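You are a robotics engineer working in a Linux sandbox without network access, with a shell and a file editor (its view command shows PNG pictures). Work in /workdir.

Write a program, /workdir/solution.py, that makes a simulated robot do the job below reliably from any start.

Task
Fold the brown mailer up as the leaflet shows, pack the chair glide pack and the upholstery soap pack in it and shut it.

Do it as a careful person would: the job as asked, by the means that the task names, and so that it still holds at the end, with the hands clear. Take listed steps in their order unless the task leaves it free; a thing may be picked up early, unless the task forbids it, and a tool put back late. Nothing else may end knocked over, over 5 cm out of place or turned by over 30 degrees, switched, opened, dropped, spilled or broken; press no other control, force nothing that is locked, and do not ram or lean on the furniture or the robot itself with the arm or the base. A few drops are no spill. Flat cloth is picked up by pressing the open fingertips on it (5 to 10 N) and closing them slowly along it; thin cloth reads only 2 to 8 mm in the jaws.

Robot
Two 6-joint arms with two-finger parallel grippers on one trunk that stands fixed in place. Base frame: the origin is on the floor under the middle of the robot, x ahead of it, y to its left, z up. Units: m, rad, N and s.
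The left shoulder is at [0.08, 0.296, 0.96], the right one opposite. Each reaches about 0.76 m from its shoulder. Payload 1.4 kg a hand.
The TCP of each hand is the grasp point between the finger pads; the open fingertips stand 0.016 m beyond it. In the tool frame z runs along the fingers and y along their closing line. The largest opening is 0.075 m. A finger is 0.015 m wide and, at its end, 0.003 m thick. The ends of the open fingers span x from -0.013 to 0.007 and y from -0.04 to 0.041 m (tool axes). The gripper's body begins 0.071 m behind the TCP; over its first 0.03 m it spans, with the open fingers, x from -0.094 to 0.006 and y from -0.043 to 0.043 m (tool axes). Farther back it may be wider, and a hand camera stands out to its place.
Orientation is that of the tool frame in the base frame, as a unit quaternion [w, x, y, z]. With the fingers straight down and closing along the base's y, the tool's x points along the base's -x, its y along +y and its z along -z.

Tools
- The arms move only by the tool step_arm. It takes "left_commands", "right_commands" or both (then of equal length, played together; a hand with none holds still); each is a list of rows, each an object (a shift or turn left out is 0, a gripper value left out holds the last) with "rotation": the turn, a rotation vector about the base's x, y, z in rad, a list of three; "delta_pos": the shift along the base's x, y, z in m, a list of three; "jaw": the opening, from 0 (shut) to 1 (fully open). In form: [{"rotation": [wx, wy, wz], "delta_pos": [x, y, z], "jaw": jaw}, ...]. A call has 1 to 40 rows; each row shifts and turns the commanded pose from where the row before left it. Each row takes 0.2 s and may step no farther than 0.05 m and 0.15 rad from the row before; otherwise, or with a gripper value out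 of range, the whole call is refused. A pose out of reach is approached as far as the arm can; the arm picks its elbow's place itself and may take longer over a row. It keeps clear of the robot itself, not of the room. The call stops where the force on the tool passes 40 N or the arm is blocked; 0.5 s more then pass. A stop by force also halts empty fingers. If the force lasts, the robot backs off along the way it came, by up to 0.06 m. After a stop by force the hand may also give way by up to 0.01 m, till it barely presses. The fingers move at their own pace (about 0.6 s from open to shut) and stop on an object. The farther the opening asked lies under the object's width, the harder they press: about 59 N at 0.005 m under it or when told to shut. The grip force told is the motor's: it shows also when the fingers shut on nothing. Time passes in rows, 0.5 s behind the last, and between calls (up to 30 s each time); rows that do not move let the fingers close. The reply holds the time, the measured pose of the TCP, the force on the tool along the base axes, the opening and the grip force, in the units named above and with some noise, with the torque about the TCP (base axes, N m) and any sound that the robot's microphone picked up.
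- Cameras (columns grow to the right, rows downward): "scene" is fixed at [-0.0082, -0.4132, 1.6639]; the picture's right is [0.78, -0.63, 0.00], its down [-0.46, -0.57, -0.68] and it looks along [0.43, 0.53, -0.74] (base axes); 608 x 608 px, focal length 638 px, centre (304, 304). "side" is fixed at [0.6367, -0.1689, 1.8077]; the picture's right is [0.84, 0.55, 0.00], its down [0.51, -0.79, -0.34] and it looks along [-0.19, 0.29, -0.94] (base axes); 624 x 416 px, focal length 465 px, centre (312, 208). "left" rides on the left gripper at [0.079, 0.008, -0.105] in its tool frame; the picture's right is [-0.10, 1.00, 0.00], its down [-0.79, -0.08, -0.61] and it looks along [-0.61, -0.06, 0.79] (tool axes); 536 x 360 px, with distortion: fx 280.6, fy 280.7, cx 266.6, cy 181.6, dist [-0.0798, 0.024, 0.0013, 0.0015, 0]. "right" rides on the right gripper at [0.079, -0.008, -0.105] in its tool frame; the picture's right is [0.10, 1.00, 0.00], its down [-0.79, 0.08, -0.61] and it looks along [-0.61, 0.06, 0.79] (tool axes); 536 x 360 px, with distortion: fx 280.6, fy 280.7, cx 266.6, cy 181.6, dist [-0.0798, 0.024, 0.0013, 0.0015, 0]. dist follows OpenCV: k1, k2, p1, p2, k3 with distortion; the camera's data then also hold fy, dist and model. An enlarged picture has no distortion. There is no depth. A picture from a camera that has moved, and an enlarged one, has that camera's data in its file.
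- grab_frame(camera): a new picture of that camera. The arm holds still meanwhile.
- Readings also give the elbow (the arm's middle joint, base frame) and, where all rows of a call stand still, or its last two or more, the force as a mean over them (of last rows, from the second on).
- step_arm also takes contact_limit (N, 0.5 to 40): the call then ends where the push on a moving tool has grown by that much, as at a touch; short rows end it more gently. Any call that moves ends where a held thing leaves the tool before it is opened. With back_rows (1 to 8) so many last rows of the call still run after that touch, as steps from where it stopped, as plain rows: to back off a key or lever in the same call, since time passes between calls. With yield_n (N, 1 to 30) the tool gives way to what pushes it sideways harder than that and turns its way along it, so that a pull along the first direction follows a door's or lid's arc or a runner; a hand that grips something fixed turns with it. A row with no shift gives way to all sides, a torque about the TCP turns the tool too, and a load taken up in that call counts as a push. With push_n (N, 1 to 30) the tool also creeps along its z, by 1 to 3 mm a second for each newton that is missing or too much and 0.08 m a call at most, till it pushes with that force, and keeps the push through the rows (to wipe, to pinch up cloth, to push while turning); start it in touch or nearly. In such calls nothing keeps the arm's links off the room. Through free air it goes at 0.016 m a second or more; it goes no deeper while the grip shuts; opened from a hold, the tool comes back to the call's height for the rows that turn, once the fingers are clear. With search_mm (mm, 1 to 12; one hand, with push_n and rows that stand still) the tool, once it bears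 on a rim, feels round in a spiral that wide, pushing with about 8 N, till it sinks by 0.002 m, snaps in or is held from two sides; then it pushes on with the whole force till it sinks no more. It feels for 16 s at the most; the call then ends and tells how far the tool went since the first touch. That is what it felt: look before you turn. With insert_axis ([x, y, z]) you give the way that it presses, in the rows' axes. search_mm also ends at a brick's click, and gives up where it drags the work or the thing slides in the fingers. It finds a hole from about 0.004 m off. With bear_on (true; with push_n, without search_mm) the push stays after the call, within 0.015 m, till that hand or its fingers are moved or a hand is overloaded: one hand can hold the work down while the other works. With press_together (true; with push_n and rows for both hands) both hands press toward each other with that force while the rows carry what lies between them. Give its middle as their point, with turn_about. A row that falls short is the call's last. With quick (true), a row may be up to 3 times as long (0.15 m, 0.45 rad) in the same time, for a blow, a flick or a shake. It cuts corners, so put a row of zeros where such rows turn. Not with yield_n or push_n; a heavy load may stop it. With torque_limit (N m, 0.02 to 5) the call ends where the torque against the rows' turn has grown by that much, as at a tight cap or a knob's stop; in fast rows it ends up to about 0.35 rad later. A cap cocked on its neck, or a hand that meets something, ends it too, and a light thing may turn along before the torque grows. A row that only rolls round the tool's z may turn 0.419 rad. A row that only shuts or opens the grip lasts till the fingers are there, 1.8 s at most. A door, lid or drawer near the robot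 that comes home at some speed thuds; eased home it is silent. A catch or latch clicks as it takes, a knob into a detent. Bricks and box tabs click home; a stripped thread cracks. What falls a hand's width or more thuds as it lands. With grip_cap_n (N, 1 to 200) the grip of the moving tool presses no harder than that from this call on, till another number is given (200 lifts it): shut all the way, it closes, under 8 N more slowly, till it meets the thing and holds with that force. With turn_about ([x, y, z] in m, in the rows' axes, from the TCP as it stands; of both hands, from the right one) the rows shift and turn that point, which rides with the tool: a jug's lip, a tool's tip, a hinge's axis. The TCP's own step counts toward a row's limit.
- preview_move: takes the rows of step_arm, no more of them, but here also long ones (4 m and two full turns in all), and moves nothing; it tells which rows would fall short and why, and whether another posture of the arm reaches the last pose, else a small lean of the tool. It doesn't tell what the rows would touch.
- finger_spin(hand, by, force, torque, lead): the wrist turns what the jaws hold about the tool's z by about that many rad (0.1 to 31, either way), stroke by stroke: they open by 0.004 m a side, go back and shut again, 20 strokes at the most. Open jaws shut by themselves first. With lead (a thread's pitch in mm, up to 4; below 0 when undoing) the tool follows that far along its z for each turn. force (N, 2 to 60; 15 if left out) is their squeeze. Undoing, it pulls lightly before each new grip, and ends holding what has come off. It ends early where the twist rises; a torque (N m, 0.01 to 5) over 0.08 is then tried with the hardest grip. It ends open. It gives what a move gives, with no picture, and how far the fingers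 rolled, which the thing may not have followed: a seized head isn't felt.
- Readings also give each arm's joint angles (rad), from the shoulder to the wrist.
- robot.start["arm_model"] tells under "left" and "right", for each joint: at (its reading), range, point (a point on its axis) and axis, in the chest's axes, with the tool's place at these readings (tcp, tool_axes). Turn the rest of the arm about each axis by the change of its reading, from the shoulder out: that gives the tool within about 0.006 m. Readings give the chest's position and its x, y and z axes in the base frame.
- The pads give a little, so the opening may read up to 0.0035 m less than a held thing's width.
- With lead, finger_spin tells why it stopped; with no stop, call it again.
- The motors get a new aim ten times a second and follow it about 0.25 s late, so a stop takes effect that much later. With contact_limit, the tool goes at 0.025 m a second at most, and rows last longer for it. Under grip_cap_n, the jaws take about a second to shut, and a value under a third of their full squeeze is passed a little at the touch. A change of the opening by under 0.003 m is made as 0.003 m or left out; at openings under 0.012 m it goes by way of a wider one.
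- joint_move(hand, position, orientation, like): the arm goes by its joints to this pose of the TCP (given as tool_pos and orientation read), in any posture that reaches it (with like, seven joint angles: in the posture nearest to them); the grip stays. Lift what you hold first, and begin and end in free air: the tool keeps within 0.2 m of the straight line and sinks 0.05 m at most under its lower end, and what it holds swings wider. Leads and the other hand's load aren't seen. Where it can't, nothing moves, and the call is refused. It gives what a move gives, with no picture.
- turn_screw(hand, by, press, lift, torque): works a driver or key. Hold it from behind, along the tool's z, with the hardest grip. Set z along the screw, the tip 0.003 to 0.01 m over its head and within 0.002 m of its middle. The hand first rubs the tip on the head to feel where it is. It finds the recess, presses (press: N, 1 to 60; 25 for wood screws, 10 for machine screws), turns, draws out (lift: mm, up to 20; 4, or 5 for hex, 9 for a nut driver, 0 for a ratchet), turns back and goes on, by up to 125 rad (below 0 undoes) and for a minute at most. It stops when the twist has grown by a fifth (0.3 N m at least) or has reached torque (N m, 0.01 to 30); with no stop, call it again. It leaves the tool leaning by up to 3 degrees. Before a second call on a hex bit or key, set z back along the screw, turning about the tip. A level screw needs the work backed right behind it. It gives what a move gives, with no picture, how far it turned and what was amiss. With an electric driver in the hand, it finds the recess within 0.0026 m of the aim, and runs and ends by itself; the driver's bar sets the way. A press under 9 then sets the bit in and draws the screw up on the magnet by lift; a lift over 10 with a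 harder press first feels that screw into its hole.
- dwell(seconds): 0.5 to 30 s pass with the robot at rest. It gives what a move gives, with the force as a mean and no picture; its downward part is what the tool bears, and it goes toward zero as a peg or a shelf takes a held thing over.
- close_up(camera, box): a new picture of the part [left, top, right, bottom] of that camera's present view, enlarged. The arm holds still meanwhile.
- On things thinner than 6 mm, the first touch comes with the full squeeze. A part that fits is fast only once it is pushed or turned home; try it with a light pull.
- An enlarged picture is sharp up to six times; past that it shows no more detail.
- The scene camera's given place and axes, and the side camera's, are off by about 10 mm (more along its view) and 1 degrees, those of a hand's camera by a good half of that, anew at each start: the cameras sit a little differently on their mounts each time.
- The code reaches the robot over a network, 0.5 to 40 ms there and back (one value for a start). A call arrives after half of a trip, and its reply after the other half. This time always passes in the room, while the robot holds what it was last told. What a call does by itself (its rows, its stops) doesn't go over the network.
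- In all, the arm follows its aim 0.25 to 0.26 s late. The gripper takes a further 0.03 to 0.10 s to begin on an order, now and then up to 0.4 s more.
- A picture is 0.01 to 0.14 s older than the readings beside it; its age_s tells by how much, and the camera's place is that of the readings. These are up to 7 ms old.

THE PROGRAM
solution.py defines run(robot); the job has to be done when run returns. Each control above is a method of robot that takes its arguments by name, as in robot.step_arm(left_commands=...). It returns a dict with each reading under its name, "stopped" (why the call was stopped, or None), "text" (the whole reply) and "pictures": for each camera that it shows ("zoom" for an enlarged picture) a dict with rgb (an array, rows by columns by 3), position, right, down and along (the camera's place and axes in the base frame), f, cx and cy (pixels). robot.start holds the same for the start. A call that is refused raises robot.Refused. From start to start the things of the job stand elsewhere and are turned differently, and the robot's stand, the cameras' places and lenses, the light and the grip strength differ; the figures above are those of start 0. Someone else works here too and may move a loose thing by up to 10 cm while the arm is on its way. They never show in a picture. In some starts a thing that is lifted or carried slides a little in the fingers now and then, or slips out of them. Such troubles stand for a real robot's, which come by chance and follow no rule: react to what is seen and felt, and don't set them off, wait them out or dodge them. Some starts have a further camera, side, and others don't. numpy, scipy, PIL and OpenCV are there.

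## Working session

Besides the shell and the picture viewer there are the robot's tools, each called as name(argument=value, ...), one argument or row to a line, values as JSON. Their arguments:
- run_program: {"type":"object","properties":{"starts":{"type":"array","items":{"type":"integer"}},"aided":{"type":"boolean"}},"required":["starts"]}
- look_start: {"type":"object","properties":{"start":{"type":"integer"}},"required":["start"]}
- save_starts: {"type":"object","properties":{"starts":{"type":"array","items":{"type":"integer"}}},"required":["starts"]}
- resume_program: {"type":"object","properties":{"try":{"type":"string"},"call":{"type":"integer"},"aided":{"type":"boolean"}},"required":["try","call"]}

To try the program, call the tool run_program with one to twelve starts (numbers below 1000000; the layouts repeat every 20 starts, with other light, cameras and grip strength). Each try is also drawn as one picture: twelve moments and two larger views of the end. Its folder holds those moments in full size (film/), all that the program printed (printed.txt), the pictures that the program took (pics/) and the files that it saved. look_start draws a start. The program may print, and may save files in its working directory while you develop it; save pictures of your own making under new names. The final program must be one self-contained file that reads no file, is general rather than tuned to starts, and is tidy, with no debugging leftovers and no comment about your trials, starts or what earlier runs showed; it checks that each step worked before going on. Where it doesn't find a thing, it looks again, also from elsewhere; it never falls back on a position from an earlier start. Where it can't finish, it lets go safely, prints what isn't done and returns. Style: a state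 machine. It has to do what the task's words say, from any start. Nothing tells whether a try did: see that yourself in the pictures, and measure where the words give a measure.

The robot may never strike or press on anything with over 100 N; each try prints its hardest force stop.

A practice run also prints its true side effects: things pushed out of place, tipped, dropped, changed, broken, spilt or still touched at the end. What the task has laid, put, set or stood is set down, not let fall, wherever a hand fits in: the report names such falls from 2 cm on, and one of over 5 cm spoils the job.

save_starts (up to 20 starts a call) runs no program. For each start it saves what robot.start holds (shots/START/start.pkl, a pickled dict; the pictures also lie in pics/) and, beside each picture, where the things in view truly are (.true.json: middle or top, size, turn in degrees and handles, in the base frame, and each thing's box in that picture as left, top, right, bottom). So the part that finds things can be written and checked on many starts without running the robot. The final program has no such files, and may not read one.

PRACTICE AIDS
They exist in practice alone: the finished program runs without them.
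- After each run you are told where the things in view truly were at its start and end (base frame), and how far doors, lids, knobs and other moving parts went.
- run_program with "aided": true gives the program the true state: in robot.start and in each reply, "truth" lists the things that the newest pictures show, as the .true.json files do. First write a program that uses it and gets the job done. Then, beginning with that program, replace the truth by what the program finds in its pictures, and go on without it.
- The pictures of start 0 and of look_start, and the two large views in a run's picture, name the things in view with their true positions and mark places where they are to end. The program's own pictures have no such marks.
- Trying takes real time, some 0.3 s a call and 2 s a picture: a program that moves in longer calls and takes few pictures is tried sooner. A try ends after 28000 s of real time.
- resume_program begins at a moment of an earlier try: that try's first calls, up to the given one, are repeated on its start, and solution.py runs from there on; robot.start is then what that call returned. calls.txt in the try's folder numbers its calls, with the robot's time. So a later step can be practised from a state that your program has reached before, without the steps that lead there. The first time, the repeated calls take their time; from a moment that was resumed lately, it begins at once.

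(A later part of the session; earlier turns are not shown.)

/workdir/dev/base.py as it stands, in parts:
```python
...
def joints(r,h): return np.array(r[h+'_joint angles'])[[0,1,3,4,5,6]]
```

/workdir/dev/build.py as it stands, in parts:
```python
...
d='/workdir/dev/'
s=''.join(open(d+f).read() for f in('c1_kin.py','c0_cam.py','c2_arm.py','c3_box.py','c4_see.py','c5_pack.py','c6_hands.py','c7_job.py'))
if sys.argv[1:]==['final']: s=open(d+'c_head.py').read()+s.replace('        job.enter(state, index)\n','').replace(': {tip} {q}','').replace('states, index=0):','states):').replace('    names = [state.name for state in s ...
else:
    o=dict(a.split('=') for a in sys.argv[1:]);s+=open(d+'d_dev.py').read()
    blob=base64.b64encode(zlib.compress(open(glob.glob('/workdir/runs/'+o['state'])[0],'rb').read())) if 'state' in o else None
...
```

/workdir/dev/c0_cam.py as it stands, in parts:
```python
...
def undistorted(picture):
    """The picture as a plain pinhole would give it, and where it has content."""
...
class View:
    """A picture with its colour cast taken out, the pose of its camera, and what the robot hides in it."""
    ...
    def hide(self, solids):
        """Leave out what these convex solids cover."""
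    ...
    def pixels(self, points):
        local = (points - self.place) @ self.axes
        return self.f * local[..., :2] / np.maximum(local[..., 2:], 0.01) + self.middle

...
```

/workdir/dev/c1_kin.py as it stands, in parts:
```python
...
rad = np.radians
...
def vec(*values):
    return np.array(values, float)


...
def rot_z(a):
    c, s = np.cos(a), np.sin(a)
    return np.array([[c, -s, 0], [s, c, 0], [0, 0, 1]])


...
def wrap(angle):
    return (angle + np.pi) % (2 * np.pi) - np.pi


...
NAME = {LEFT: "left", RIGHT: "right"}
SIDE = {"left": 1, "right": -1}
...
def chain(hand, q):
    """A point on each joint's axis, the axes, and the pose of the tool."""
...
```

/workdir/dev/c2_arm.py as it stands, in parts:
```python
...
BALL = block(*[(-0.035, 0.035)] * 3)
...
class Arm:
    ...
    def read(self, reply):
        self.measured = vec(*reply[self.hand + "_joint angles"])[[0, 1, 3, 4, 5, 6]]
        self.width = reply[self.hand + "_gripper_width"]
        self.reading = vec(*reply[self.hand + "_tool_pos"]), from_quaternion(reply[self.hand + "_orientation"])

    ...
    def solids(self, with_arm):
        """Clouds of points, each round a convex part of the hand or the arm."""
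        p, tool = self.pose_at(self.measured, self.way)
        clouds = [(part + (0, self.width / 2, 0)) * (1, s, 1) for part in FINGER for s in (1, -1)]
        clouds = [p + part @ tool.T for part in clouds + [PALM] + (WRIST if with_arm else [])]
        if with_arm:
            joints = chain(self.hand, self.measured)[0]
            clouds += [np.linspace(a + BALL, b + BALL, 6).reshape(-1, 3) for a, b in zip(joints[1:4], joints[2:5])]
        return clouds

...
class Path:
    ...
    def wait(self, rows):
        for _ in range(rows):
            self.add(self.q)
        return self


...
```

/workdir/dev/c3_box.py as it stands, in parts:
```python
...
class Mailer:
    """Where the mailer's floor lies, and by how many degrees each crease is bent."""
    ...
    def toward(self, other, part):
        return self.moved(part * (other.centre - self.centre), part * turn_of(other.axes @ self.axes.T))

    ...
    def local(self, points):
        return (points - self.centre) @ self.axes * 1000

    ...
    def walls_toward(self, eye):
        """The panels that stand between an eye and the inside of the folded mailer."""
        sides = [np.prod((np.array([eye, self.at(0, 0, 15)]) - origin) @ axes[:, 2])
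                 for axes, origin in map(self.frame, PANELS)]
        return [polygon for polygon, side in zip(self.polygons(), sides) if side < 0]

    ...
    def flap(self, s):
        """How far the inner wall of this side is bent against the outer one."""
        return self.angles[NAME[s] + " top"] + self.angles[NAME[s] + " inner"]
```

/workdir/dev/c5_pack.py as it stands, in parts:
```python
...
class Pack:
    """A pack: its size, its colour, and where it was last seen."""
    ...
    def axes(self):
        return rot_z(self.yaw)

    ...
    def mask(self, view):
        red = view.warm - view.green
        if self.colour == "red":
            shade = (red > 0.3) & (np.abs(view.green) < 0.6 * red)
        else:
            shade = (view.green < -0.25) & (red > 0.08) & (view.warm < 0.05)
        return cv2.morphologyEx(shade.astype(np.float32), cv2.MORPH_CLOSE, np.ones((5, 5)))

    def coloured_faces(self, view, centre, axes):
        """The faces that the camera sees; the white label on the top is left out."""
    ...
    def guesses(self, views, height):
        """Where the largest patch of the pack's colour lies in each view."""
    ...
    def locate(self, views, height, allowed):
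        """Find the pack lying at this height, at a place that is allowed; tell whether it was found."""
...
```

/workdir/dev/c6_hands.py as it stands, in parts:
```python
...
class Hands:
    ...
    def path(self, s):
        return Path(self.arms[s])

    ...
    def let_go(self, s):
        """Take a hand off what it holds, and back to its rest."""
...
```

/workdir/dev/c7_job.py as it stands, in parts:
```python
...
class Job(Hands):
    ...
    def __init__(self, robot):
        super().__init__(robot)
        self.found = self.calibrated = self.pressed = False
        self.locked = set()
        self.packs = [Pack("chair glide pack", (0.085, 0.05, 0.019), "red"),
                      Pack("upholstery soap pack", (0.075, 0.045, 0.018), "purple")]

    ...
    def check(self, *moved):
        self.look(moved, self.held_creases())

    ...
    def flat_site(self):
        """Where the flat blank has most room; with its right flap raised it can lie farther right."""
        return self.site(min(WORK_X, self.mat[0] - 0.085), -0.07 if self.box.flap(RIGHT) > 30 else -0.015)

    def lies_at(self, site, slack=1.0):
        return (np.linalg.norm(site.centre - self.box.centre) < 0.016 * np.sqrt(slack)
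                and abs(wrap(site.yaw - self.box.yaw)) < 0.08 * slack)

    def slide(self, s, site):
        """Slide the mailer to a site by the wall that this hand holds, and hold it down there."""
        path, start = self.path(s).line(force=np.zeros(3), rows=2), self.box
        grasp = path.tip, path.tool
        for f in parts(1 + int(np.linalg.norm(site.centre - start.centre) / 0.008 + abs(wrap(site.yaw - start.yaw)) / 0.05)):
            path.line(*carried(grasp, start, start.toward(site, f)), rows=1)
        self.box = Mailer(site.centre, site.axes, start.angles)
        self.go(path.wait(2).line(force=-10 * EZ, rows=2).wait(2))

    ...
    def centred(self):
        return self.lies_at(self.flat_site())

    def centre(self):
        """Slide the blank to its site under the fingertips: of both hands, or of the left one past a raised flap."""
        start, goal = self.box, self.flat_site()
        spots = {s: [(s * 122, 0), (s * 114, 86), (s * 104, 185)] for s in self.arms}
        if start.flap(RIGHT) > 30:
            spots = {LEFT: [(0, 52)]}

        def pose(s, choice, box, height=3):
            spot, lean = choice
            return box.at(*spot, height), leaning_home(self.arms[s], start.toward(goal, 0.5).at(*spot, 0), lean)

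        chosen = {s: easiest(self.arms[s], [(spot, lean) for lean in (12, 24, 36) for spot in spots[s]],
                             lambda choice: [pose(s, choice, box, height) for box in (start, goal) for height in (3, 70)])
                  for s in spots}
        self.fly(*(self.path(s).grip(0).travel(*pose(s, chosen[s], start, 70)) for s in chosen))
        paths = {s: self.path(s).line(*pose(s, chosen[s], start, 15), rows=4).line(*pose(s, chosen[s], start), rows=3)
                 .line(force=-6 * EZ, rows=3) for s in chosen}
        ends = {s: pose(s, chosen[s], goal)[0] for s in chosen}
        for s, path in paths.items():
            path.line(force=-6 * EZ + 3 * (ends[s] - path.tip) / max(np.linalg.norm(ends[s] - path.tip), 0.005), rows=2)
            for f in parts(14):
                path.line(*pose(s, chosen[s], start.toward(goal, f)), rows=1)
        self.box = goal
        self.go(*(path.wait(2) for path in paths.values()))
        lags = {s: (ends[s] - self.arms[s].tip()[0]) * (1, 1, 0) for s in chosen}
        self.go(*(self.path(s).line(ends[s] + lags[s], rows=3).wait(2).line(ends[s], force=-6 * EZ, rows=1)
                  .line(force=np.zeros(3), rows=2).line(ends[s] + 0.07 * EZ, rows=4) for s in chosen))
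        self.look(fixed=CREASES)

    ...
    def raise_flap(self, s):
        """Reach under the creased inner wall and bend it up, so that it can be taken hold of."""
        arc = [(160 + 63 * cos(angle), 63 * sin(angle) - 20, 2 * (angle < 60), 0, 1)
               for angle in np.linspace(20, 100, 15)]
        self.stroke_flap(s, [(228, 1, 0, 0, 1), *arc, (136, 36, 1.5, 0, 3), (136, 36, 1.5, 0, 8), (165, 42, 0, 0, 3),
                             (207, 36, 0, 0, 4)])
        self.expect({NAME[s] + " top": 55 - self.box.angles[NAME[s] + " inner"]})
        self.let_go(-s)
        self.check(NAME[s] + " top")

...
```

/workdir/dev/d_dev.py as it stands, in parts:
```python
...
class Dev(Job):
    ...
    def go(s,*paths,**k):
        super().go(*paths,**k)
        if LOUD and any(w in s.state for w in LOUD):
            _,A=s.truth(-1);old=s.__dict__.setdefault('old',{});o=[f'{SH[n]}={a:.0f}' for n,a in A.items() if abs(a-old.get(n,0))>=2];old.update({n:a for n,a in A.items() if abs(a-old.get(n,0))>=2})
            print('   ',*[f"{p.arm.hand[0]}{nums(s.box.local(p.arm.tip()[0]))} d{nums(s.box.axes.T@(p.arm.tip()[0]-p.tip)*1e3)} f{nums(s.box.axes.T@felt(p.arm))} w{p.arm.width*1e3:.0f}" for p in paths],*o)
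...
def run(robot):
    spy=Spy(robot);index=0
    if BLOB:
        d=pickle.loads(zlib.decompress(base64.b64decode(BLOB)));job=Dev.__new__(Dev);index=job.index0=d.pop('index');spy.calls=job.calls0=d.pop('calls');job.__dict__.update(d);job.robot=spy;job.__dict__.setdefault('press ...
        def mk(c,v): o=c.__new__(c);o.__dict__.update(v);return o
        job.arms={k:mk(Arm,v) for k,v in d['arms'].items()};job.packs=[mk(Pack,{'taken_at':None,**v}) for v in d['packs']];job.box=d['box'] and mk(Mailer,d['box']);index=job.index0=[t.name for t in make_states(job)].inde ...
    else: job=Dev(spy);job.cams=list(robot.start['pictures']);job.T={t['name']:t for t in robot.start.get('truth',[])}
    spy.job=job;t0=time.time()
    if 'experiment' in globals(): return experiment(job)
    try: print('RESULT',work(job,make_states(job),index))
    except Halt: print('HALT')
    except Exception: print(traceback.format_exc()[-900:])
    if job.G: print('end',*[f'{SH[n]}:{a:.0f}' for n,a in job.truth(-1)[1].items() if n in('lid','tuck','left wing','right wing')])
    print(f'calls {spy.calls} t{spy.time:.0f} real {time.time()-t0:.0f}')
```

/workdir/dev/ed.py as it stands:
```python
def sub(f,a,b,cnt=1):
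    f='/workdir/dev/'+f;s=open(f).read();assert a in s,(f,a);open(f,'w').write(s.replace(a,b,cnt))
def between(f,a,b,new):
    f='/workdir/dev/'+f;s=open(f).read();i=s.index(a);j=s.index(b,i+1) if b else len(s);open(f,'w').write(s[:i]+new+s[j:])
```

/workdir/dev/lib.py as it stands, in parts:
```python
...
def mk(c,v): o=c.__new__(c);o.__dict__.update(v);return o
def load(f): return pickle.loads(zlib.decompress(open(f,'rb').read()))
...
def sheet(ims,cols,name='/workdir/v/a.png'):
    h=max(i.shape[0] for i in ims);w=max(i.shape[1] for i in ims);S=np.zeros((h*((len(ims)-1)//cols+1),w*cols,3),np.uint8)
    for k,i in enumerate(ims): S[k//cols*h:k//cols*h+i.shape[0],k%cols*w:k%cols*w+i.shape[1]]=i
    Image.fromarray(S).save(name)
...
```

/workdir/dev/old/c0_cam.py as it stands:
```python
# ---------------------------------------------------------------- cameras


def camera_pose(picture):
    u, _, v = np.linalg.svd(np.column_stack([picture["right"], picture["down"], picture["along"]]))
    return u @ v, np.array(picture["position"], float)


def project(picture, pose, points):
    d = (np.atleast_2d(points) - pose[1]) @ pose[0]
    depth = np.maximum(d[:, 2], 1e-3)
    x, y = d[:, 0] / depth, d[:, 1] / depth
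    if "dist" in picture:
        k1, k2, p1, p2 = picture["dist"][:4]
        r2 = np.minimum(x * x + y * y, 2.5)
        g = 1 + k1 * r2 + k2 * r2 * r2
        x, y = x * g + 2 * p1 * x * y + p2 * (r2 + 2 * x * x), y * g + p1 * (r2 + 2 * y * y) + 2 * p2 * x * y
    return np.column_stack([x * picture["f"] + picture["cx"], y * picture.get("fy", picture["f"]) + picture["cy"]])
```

```bash
cd /workdir/dev; python3 - <<'E'
from ed import *
sub('c7_job.py',"""        return self.lies_at(self.flat_site())

    def centre(self):
        \"\"\"Slide the blank to its site under the fingertips: of both hands, or of the left one past a raised flap.\"\"\"
        start, goal = self.box, self.flat_site()
""","""        \"\"\"Tell whether the blank lies at its site; if it slides badly, near it will do.\"\"\"
        return self.lies_at(self.flat_site(), 1 + self.slides // 3)

    def centre(self):
        \"\"\"Slide the blank to its site under the fingertips: of both hands, or of the left one past a raised flap.

        The card falls behind the fingers, so they aim beyond the site.
        \"\"\"
        start, site = self.box, self.flat_site()
        distance = np.linalg.norm(site.centre - start.centre) + 0.12 * abs(wrap(site.yaw - start.yaw))
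        goal = start.toward(site, 1.18 + 0.004 / distance)
        self.slides += 1
""")
sub('c7_job.py',"        self.box = goal\n        self.go(*(path.wait(2) for path in paths.values()))","        self.box = Mailer(site.centre, site.axes, start.angles)\n        self.go(*(path.wait(2) for path in paths.values()))")
sub('c7_job.py',"        self.locked = set()\n","        self.locked = set()\n        self.slides = 0\n")
sub('c7_job.py',"        self.let_go(-s)\n        self.check(NAME[s] + \" top\")","        self.slides = 0\n        self.let_go(-s)\n        self.check(NAME[s] + \" top\")")
sub('d_dev.py',"job.__dict__.setdefault('pressed',False)","job.__dict__.setdefault('pressed',False);job.__dict__.setdefault('slides',0)")
sub('c2_arm.py',"""            joints = chain(self.hand, self.measured)[0]
""","""            joints, axes = chain(self.hand, self.measured)[:2]
            clouds.append(joints[4] + 0.06 * SIDE[self.hand] * axes[4] + BALL)
""")
E
cat c5_pack.py; grep -n "def toward" -A5 c3_box.py; ls ../runs/113_start71/*.pk; grep -n "pack" ../runs/113_start71/printed.txt | head -40
```

```text
# -------------------------------------------------------- finding the packs

SQUARE = np.array([(-1.0, -1, 1), (1, -1, 1), (1, 1, 1), (-1, 1, 1)])


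class Pack:
    """A pack: its size, its colour, and where it was last seen."""

    def __init__(self, name, size, colour):
        self.name, self.size, self.colour = name, vec(*size), colour
        self.centre, self.yaw, self.taken_at = None, 0.0, None
        self.packed = False

    @property
    def axes(self):
        return rot_z(self.yaw)

    def corners(self):
        return self.centre + block(*[(-half, half) for half in self.size / 2]) @ self.axes.T

    def mask(self, view):
        red = view.warm - view.green
        if self.colour == "red":
            shade = (red > 0.3) & (np.abs(view.green) < 0.6 * red)
        else:
            shade = (view.green < -0.25) & (red > 0.08) & (view.warm < 0.05)
        return cv2.morphologyEx(shade.astype(np.float32), cv2.MORPH_CLOSE, np.ones((5, 5)))

    def coloured_faces(self, view, centre, axes):
        """The faces that the camera sees; the white label on the top is left out."""
        faces = []
        for normal in range(3):
            for sign in (1, -1):
                face = np.insert(SQUARE[:, :2], normal, sign, axis=1)
                if (normal, sign) == (2, 1):
                    face[:, 1] = np.minimum(face[:, 1], 0.1)
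                face = centre + (face * self.size / 2) @ axes.T
                if (view.place - face[0]) @ axes[:, normal] * sign > 0:
                    faces.append(face)
        return faces

    def guesses(self, views, height):
        """Where the largest patch of the pack's colour lies in each view."""
        for view in views:
            count, _, stats, middles = cv2.connectedComponentsWithStats((self.mask(view) * view.free).astype(np.uint8))
            for k in np.argsort(-stats[1:count, 4])[:2] + 1:
                ray = view.rays(middles[k] + 0.5)
                depth = (height + self.size[2] / 2 - view.place[2]) / min(ray[2], -0.05)
                if 2e-4 < stats[k, 4] * (depth / view.f) ** 2 < 0.012:
                    yield view.place + depth * ray

    def locate(self, views, height, allowed):
        """Find the pack lying at this height, at a place that is allowed; tell whether it was found."""
        evidence = [view.evidence(self.mask(view)) for view in views]
        brown = [np.maximum(view.evidence(view.card), 0) for view in views]

        def pose(values):
            return vec(values[0], values[1], height + self.size[2] / 2), rot_z(values[2])

        def coloured(values, images):
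            return sum(view.overlap(image, self.coloured_faces(view, *pose(values)))
                       for view, image in zip(views, images))

        def score(values):
            centre, axes = pose(values)
            top = centre + (SQUARE * self.size / 2) @ axes.T
            return coloured(values, evidence) - sum(view.overlap(image, [top]) for view, image in zip(views, brown))

        fits = []
        for guess in filter(allowed, self.guesses(views, height)):
            rough = [climb(score, (*guess[:2], yaw), (0.008, 0.008, 0.2), 1) for yaw in rad(np.arange(0, 360, 45))]
            fits += [climb(score, values, (0.004, 0.004, 0.1), 4)
                     for values, _ in sorted(rough, key=lambda fit: -fit[1])[:3]]
        if not fits:
            return False
        values, best = max(fits, key=lambda fit: fit[1])
        self.fit = best / max(coloured(values, [np.abs(image) for image in evidence]), 40)
        if self.fit > 0.5:
            self.centre, self.yaw = pose(values)[0], values[2]
        return self.fit > 0.5


69:    def toward(self, other, part):
70-        return self.moved(part * (other.centre - self.centre), part * turn_of(other.axes @ self.axes.T))
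71-
72-    def at(self, u, v, z):
73-        return self.centre + self.axes @ vec(u, v, z) / 1000
74-
../runs/113_start71/048.pk
../runs/113_start71/049.pk
../runs/113_start71/051.pk
../runs/113_start71/052.pk
../runs/113_start71/053.pk
../runs/113_start71/054.pk
../runs/113_start71/055.pk
../runs/113_start71/056.pk
../runs/113_start71/057.pk
../runs/113_start71/058.pk
../runs/113_start71/059.pk
../runs/113_start71/061.pk
../runs/113_start71/062.pk
../runs/113_start71/063.pk
../runs/113_start71/064.pk
../runs/113_start71/065.pk
../runs/113_start71/066.pk
../runs/113_start71/068.pk
../runs/113_start71/069.pk
../runs/113_start71/070.pk
../runs/113_start71/071.pk
../runs/113_start71/072.pk
../runs/113_start71/073.pk
../runs/113_start71/074.pk
50:[19] pack the chair glide pack call 251 t813
52:  pack [ 0.615 -0.174] 167 fit0.64 32 err(-6,2,0) y1
53:  pack [ 0.612 -0.152] -14 fit0.94 32 err(-2,19,0) y1
54:  pack [ 0.612 -0.152] -14 fit0.94 32 err(-2,19,0) y1
55:  pack [ 0.614 -0.174] 164 fit0.92 32 err(-5,2,0) y-1
56:  pack [ 0.614 -0.174] 164 fit0.92 32 err(-5,2,0) y-1
57:  pack [ 0.613 -0.151] -12 fit0.95 32 err(-1,20,0) y2
58:  pack [ 0.613 -0.151] -12 fit0.95 32 err(-1,20,0) y2
59:  pack [ 0.602 -0.171] 165 fit0.94 32 err(7,3,0) y-1
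60:  pack [ 0.602 -0.171] 165 fit0.94 32 err(7,3,0) y-1
61:  pack [ 0.614 -0.175] 165 fit0.93 32 err(-5,3,0) y-1
64:[20] pack the upholstery soap pack call 284 t878
65:  pack [ 0.605 -0.275] -17 fit0.58 32 err(16,-10,0) y-21
66:  pack [ 0.592 -0.285] -178 fit0.77 32 err(1,25,0) y-2
67:pack the upholstery soap pack: the upholstery soap pack was missed
69:[20] pack the upholstery soap pack call 302 t919
71:  pack [ 0.615 -0.259] 6 fit0.77 32 err(5,-0,0) y3
72:  pack [ 0.613 -0.259] 6 fit0.86 32 err(4,-0,0) y3
```

```bash
cd /workdir/dev; cat c0_cam.py | sed -n 1,101p; cat > pk.py <<'E'
exec(open('lib.py').read())
run=sys.argv[1];ims=[]
for n in sys.argv[2:]:
    d=load(f'../runs/{run}/{int(n):03d}.pk');raw=d['raw'][0];v=View(*raw);name=d['state'][9:]
    p=Pack(name,(0.085,0.05,0.019),'red') if 'glide' in name else Pack(name,(0.075,0.045,0.018),'purple')
    h=d['box']['centre'][2];ok=p.locate([v],h,lambda x:True);t=d['T'][name];G=d['G'];tc=G[0]@vec(*t['centre'])+G[1]
    im=np.clip(undistorted(raw[0])[0]*1.3,0,255).astype(np.uint8);im[v.free<.5]//=2;im=cv2.resize(im,None,fx=1.4,fy=1.4)
    q=Pack(name,p.size,p.colour);q.centre=tc;q.yaw=rad(t['yaw'])
    for b,c in((p,(0,255,0)),(q,(255,255,0))):
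        if b.centre is not None:
            for f in b.coloured_faces(v,b.centre,b.axes): cv2.polylines(im,[(v.project(f)*1.4).astype(np.int32)],True,c,1)
    print(n,ok,p.centre,tc,getattr(p,'fit',0),v.place);ims.append(im)
sheet(ims,2)
E
python3 pk.py 113_start71 52 53 54 55 61 62
```

```text
# ---------------------------------------------------------------- pictures


def camera_pose(picture):
    u, _, v = np.linalg.svd(np.column_stack([picture["right"], picture["down"], picture["along"]]))
    return u @ v, np.array(picture["position"], float)


def undistorted(picture):
    """The picture as a plain pinhole would give it, and where it has content."""
    rgb = np.asarray(picture["rgb"], np.float32)
    if picture.get("dist") is None:
        return rgb, np.ones(rgb.shape[:2], bool)
    f, cx, cy = picture["f"], picture["cx"] - 0.5, picture["cy"] - 0.5
    lens = np.array([[f, 0, cx], [0, picture.get("fy", f), cy], [0, 0, 1]])
    plain = np.array([[f, 0, cx], [0, f, cy], [0, 0, 1]])
    maps = cv2.initUndistortRectifyMap(lens, vec(*picture["dist"]), None, plain, rgb.shape[1::-1], cv2.CV_32FC1)
    content = cv2.remap(np.ones(rgb.shape[:2], np.float32), *maps, cv2.INTER_LINEAR) > 0.99
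    return cv2.remap(rgb, *maps, cv2.INTER_LINEAR, borderMode=cv2.BORDER_REPLICATE), content


def blurred(image, width):
    return cv2.GaussianBlur(np.asarray(image, np.float32), (0, 0), width)


class View:
    """A picture with its colour cast taken out, the pose of its camera, and what the robot hides in it."""

    def __init__(self, picture, pose, robot_parts=(), unsteady=1.0):
        self.axes, self.place = pose
        self.unsteady = unsteady
        self.f, self.middle = picture["f"], vec(picture["cx"], picture["cy"])
        rgb, content = undistorted(picture)
        logs = np.log(blurred(rgb, 1.2) + 4)
        cast = logs - logs[..., 2:]
        plain = np.abs(cast[..., 0] - np.percentile(cast[..., 0], 25)) < 0.08
        white = np.median(cast[plain], axis=0)
        rgb, cast = rgb / np.exp(white), cast - white
        self.warm, self.green = cast[..., 0], cast[..., 1]
        card = (self.warm > 0.25) & (self.green > 0.35 * self.warm) & (self.green < 0.85 * self.warm)
        self.card = blurred(card & (self.warm < 1.1), 1.0)
        self.tint = blurred(rgb[..., 0] - rgb[..., 2], 0.8)
        self.light = blurred(rgb[..., 0] * 0.5 + rgb[..., 1] * 0.5, 0.7) + 4
        self.free = content.astype(np.float32)
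        self.hide(robot_parts)

    def hide(self, solids):
        """Leave out what these convex solids cover."""
        hidden = np.zeros(self.free.shape, np.uint8)
        for solid in solids:
            solid = solid[self.depths(solid) > 0.015]
            if len(solid) > 2:
                cv2.fillConvexPoly(hidden, cv2.convexHull(self.corners(solid)), 1)
        self.free *= cv2.dilate(hidden, np.ones((13, 13))) == 0
        return self

    def depths(self, points):
        return (points - self.place) @ self.axes[:, 2]

    def pixels(self, points):
        local = (points - self.place) @ self.axes
        return self.f * local[..., :2] / np.maximum(local[..., 2:], 0.01) + self.middle

    def corners(self, points, scale=1.0):
        return np.clip(self.pixels(points) * scale, -9000, 9000).astype(np.int32)

    def rays(self, pixels):
        """The ways from the camera through the pixels, each one metre deep."""
        flat = (pixels - self.middle) / self.f
        return flat @ self.axes[:, :2].T + self.axes[:, 2]

    def evidence(self, mask):
        """In half size: 1 where the mask holds, -1 where it does not, 0 where the robot is in the way."""
        return cv2.resize((2 * mask - 1) * self.free, None, fx=0.5, fy=0.5, interpolation=cv2.INTER_AREA)

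    def overlap(self, evidence, polygons):
        drawn = np.zeros(evidence.shape, np.uint8)
        for polygon in polygons:
            cv2.fillPoly(drawn, [self.corners(polygon, 4.0) - 4], 1, shift=3)
        return float(evidence[drawn > 0].sum())


def sample(image, pixels):
    return map_coordinates(image, [pixels[..., 1] - 0.5, pixels[..., 0] - 0.5], order=1)


def climb(score, start, steps, halvings):
    """Change one value at a time, in ever smaller steps, while the score grows."""
    values, best = vec(*start), score(vec(*start))
    for scale in 0.5 ** np.arange(halvings):
        for _ in range(10):
            before = best
            for step in np.vstack([np.diag(steps), -np.diag(steps)]) * scale:
                got = score(values + step)
                if got > best:
                    values, best = values + step, got
            if best == before:
                break
    return values, best

Traceback (most recent call last):
  File "/workdir/dev/pk.py", line 11, in <module>
    for f in b.coloured_faces(v,b.centre,b.axes): cv2.polylines(im,[(v.project(f)*1.4).astype(np.int32)],True,c,1)
                                                                     ^^^^^^^^^
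AttributeError: 'View' object has no attribute 'project'
```

View /workdir/v/a.png

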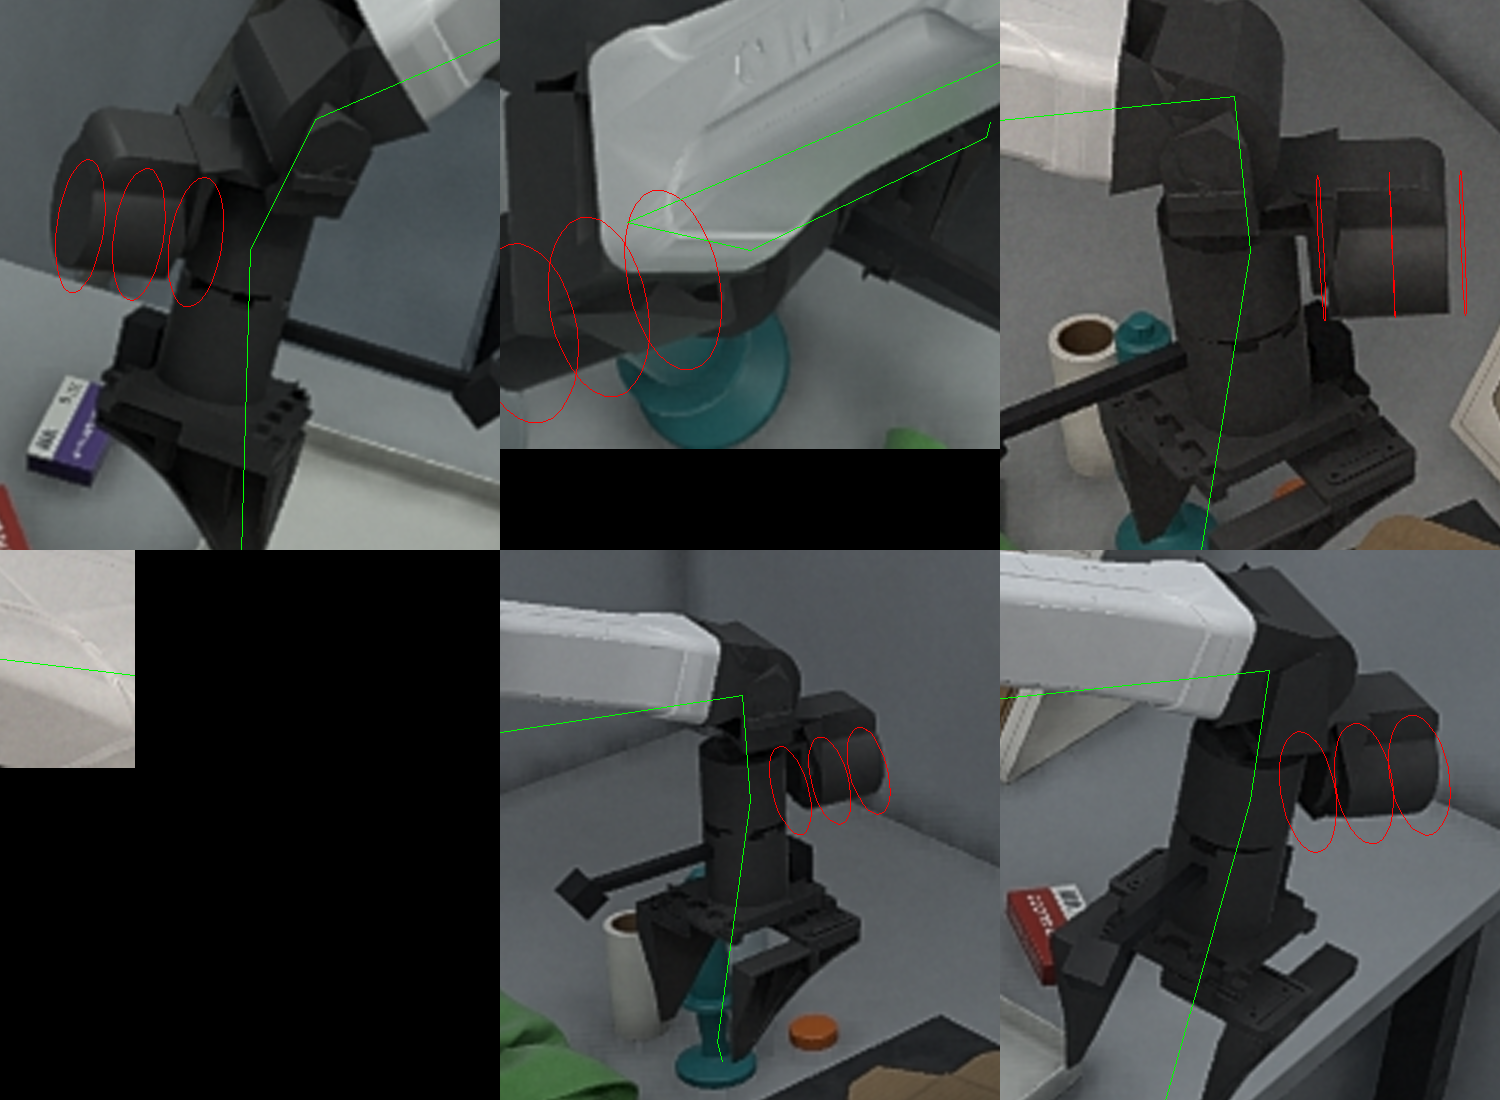

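```bash
cd /workdir/dev; sed -i 's/v.project(f)/v.pixels(f)/' pk.py; python3 pk.py 113_start71 52 53 54 55 61 62
```

```text
52 True [ 0.612 -0.152  0.747] [ 0.61  -0.171  0.747] 0.9383950283707106 [ 0.496 -0.15   0.856]
53 True [ 0.614 -0.174  0.747] [ 0.61  -0.171  0.747] 0.9224274406332453 [ 0.495 -0.127  0.857]
54 True [ 0.613 -0.151  0.747] [ 0.61  -0.171  0.747] 0.9466806063774177 [ 0.497 -0.146  0.854]
55 True [ 0.602 -0.171  0.747] [ 0.61  -0.171  0.747] 0.9377498572244432 [ 0.495 -0.129  0.856]
61 True [ 0.605 -0.275  0.747] [ 0.593 -0.261  0.747] 0.5752212389380531 [ 0.328 -0.167  1.025]
62 True [ 0.592 -0.285  0.747] [ 0.593 -0.261  0.747] 0.7696503047802374 [ 0.488 -0.245  0.855]
```

View /workdir/v/a.png

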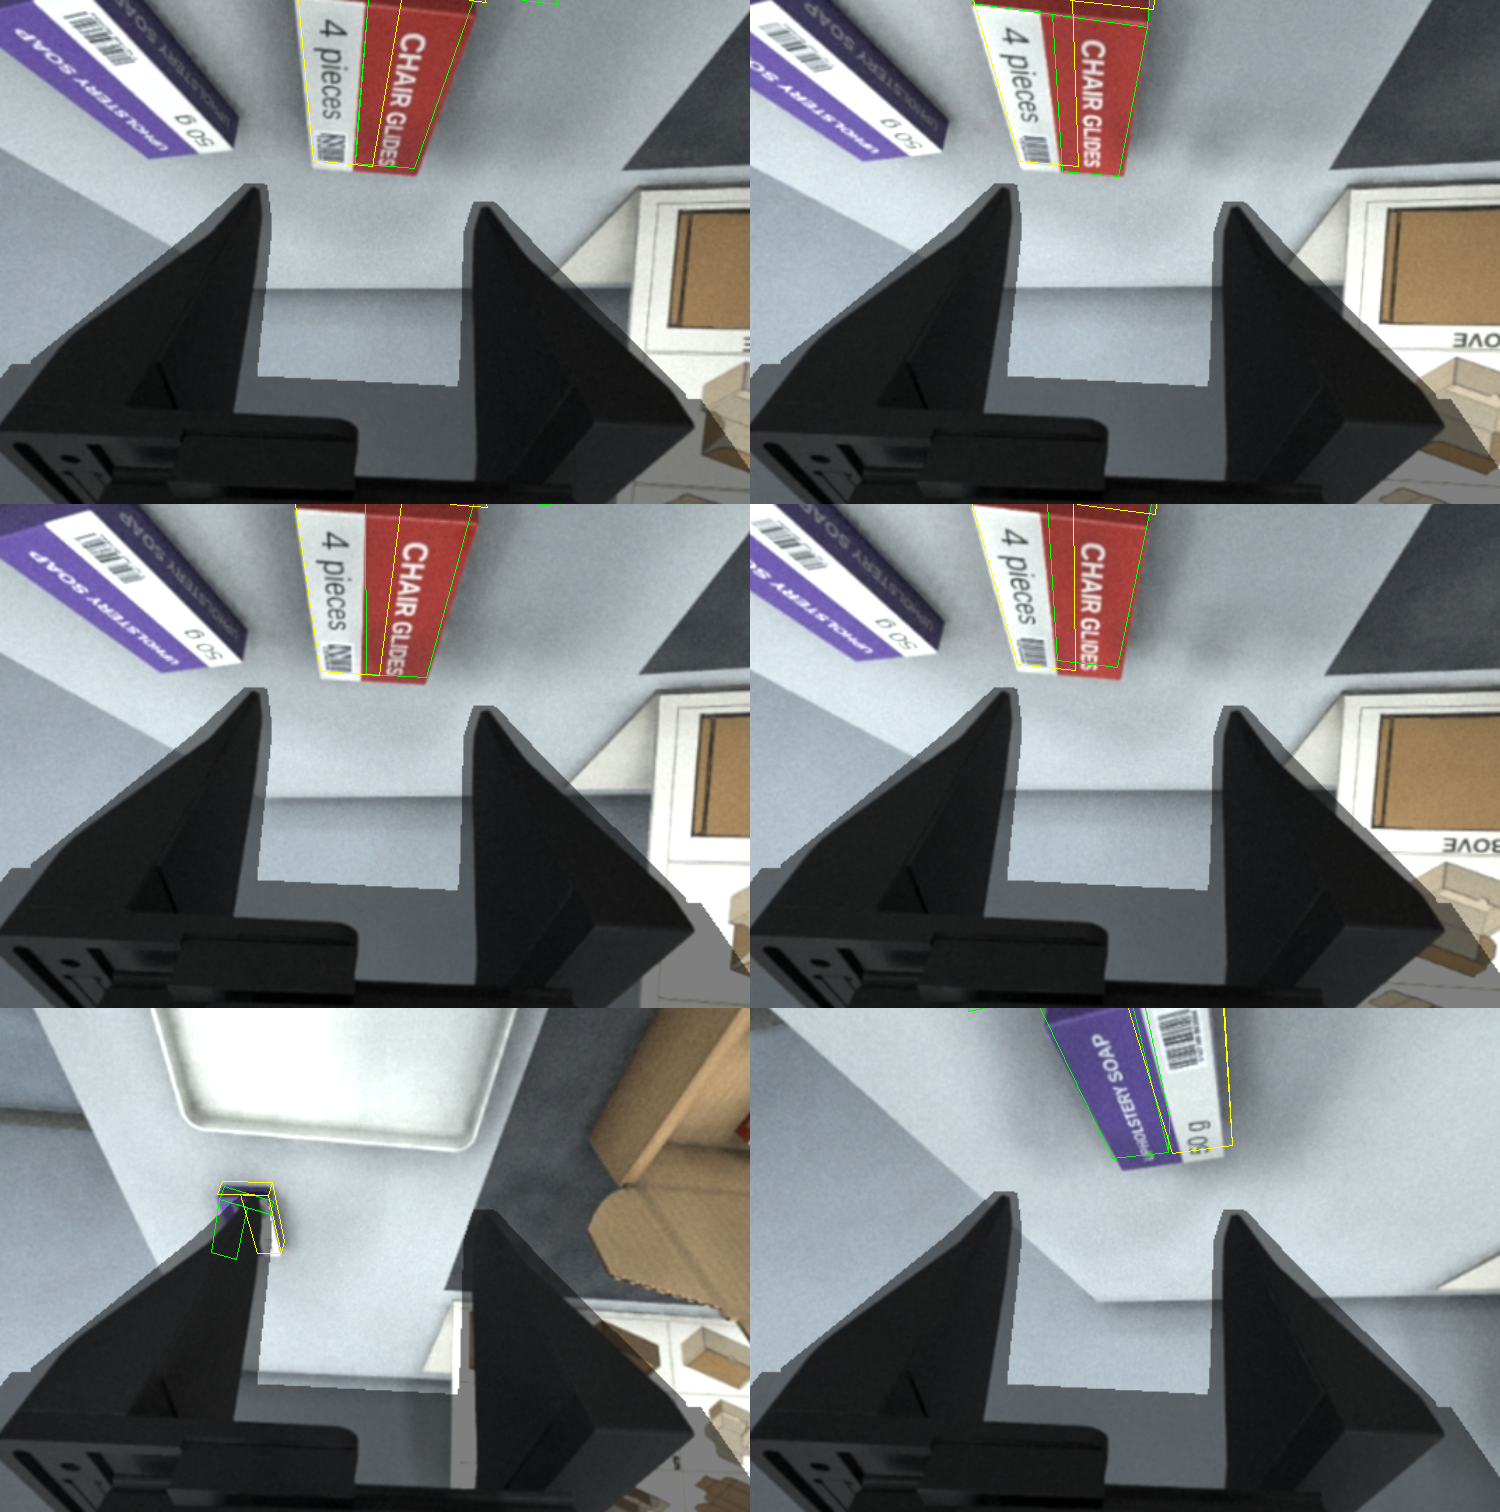

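```bash
cd /workdir/dev; ls ../runs/113_start73/*.pk | head -8; python3 pk.py 113_start73 54 55 56 58; cp ../v/a.png ../v/b.png; python3 lk.py 113_start62 68; cat lk.py
```

```text
../runs/113_start73/049.pk
../runs/113_start73/050.pk
../runs/113_start73/052.pk
../runs/113_start73/053.pk
../runs/113_start73/054.pk
../runs/113_start73/055.pk
../runs/113_start73/056.pk
../runs/113_start73/058.pk
54 False None [0.419 0.167 0.747] -0.27844686665456336 [0.282 0.139 0.898]
55 False None [0.419 0.167 0.747] -0.36026239687679734 [0.322 0.373 0.971]
56 True [0.425 0.16  0.745] [0.419 0.167 0.747] 0.5520377551322375 [ 0.323 -0.13   0.975]
58 False None [0.419 0.167 0.747] -0.23205737390179465 [0.284 0.141 0.898]
68 shut the lid ('lid',) 2.3s ((np.int64(535), np.int64(597)), array([-0.248,  1.439])) true supp (np.int64(536), np.int64(597))
    front:90>90 back:90>90 lid:90>116 tuck:89>89 right front ear:90>90(90) right back ear:90>90(90) right wing:89>90(88) right outer:90>90(90) right top:84>84(94) right inner:96>96(86) left front ear:90>90(90) left back ear:90>90(90) left wing:89>89(90) left outer:90>90(90) left top:84>84(86) left inner:96>96(93)
from lib import *
"lk.py run n.. : draw looks: expected red, fitted green"
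ims=[]
for a in sys.argv[2:]:
    d=load(glob.glob(f'/workdir/runs/{sys.argv[1]}*/{int(a):03d}.look')[0]);V=[View(*r) for r in d['raw']];exp=mk(Mailer,d['box'])
    t0=time.time();got=fit_mailer(exp,V,d['moved'],d['fixed']);t=time.time()-t0
    true=d['true'] and mk(Mailer,d['true']).bent({**(got or exp).angles,**d['A']})
    print(a,d['state'],d['moved'],'%.1fs'%t,got and (edge_support(got,V),true and true.local(got.centre)[:2]),'true supp',true and edge_support(true,V))
    print('   ',*[f'{n}:{exp.angles[n]:.0f}>{got.angles[n] if got else 0:.0f}'+(f"({d['A'][n]:.0f})" if n in d['A'] else '') for n in CREASES])
    ims+=[draw(v,r[0],[exp,got or true]) for v,r in zip(V,d['raw'])]
sheet(ims,2)
```

View /workdir/v/b.png

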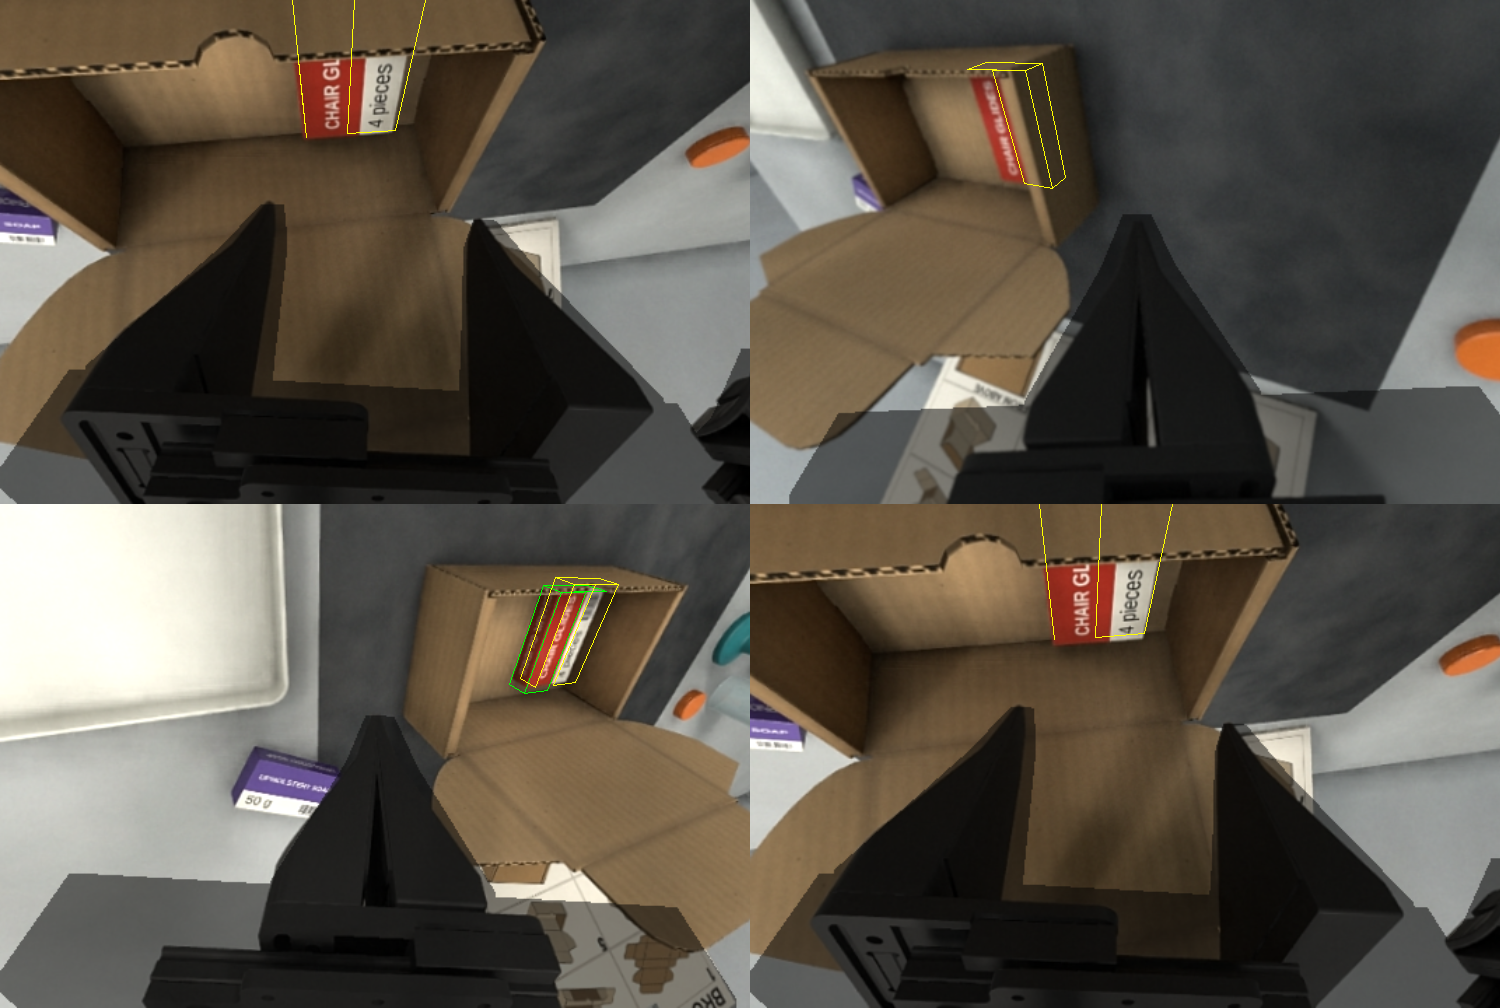

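View /workdir/v/a.png

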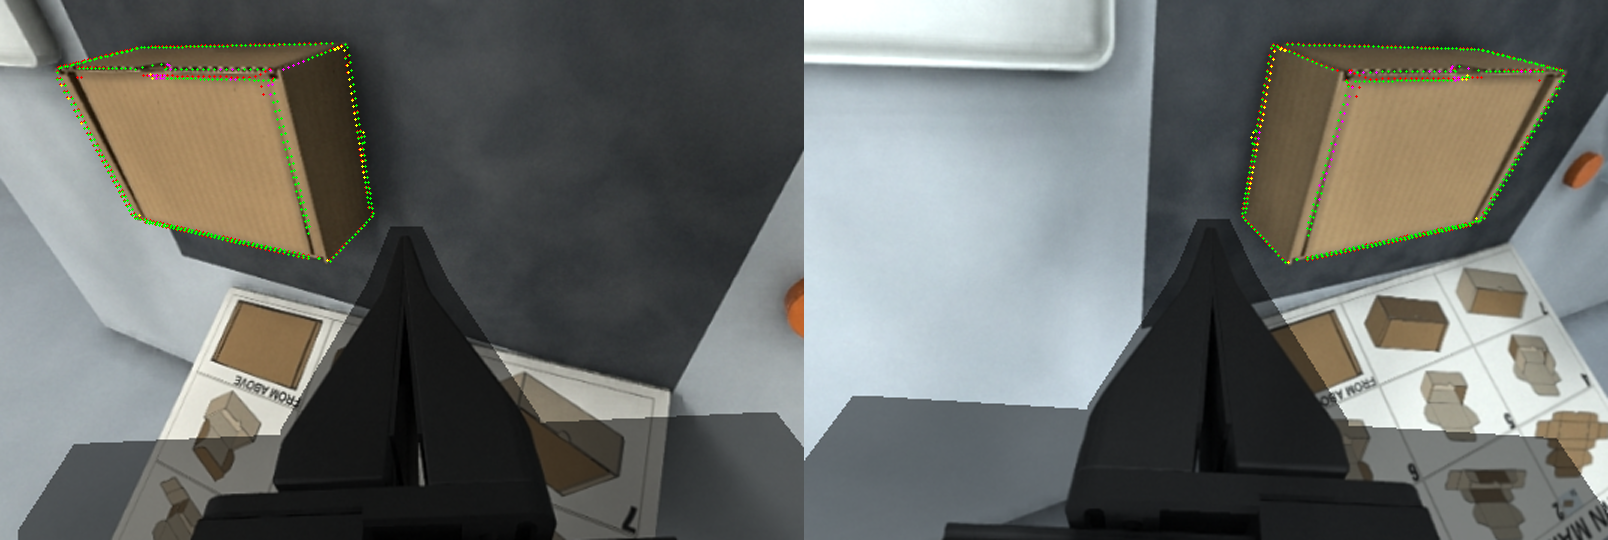

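```bash
cd /workdir/dev; cat > t4.py <<'E'
exec(open('lib.py').read())
from multiprocessing import Pool
def one(f):
    d=load(f);raw=d['raw'][0];name=d['state'][9:];box=mk(Mailer,d['box']);t=d['T'][name];G=d['G'];tc=G[0]@vec(*t['centre'])+G[1]
    cam=box.local(raw[1][1]);ins=np.all(np.abs(box.local(tc)[:2])<(85,60))
    if ins and abs(cam[0])>90: return None
    if not ins and (np.linalg.norm(raw[1][1]-tc)>.2): return None
    out=[]
    for k in(5,9,13):
        v=View(*raw);p=Pack(name,(0.085,0.05,0.019),'red') if 'glide' in name else Pack(name,(0.075,0.045,0.018),'purple')
        m0=p.mask;p.mask=lambda v:cv2.morphologyEx(m0(v),cv2.MORPH_CLOSE,np.ones((k,k)));p.fit=0
        if ins: v.hide(box.walls_toward(v.place))
        p.locate([v],box.centre[2]+ins*.003,lambda x:np.linalg.norm(x-tc)<.1)
        e=rot_z(rad(t['yaw'])).T@(p.centre-tc)*1e3 if p.centre is not None else vec(99,99,0);out.append((p.fit,abs(e[0]),abs(e[1])))
    return ins,name[0],f[8:],out
R=[r for r in Pool(2).map(one,sorted(glob.glob('../runs/113_*/*.pk')+glob.glob('../runs/103_*/*.pk'))) if r]
for ins in(0,1):
    for n in'cu':
        A=np.array([r[3] for r in R if r[0]==ins and r[1]==n]);print(ins,n,len(A),'minfit',A[:,:,0].min(0),'medfit',np.median(A[:,:,0],0),'along',np.median(A[:,:,1],0),'across',np.median(A[:,:,2],0),'bad',(A[:,:,2]>8).sum(0))
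E
OMP_NUM_THREADS=1 python3 t4.py
```

```text
0 c 19 minfit [0.805 0.941 0.937] medfit [0.934 0.975 0.977] along [4.213 4.173 3.425] across [2.508 2.037 2.054] bad [3 2 2]
0 u 17 minfit [0.727 0.852 0.853] medfit [0.831 0.935 0.937] along [2.234 2.369 2.446] across [1.064 1.261 1.152] bad [1 1 1]
1 c 16 minfit [0.443 0.443 0.443] medfit [0.905 0.945 0.945] along [1.491 1.833 1.833] across [1.122 1.179 1.192] bad [1 1 1]
1 u 14 minfit [0.799 0.919 0.919] medfit [0.879 0.965 0.968] along [1.74  1.262 1.241] across [1.572 1.469 1.47 ] bad [0 0 0]
```

```bash
cd /workdir/dev; grep -n "def walls_toward" -A10 c3_box.py; cat > t5.py <<'E'
exec(open('lib.py').read())
d=load('../runs/113_start73/054.pk');raw=d['raw'][0];box=mk(Mailer,d['box']);v=View(*raw);v.hide(box.walls_toward(v.place));p=Pack('c',(0.085,0.05,0.019),'red')
h=box.centre[2]+.003
print([box.local(g) for g in p.guesses([v],h)])
import re,inspect
src=open('c5_pack.py').read().replace("        values, best = max(fits","        self.fits=fits;values, best = max(fits");exec(src);p=Pack('c',(0.085,0.05,0.019),'red')
p.locate([v],h,lambda x:True);print([(box.local(vec(*f[:2],h))[:2],np.degrees(f[2]-box.yaw),s) for f,s in p.fits])
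im=np.clip(undistorted(raw[0])[0]*1.3,0,255).astype(np.uint8);im[v.free<.5]//=2;m=im.copy();m[p.mask(v)>.5]=(255,0,255);m[v.card>.5]//=2
f=max(p.fits,key=lambda f:f[1])[0]
for F in p.coloured_faces(v,vec(*f[:2],h+.0095),rot_z(f[2])): cv2.polylines(im,[v.pixels(F).astype(np.int32)],True,(0,255,0),1)
sheet([im,m],2)
E
python3 t5.py
```

```text
95:    def walls_toward(self, eye):
96-        """The panels that stand between an eye and the inside of the folded mailer."""
97-        sides = [np.prod((np.array([eye, self.at(0, 0, 15)]) - origin) @ axes[:, 2])
98-                 for axes, origin in map(self.frame, PANELS)]
99-        return [polygon for polygon, side in zip(self.polygons(), sides) if side < 0]
100-
101-    def hand(self, roll, pitch, spin=0.0):
102-        """Tool axes: leant to the right by roll and to the front by pitch, and spun round the fingers."""
103-        return self.axes @ rot_y(rad(roll)) @ rot_x(rad(pitch)) @ rot_z(rad(spin) + HALF_PI) @ DOWN
104-
105-    def flap(self, s):
[array([-31.714,  21.651,  12.5  ])]
[(array([-40.237,  -3.176]), np.float64(93.09402403273741), 292.10736083984375), (array([-42.174,  -0.134]), np.float64(89.39261144661744), 306.6384735107422), (array([-43.173,  -0.113]), np.float64(443.90388622841385), 285.5994415283203)]
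```

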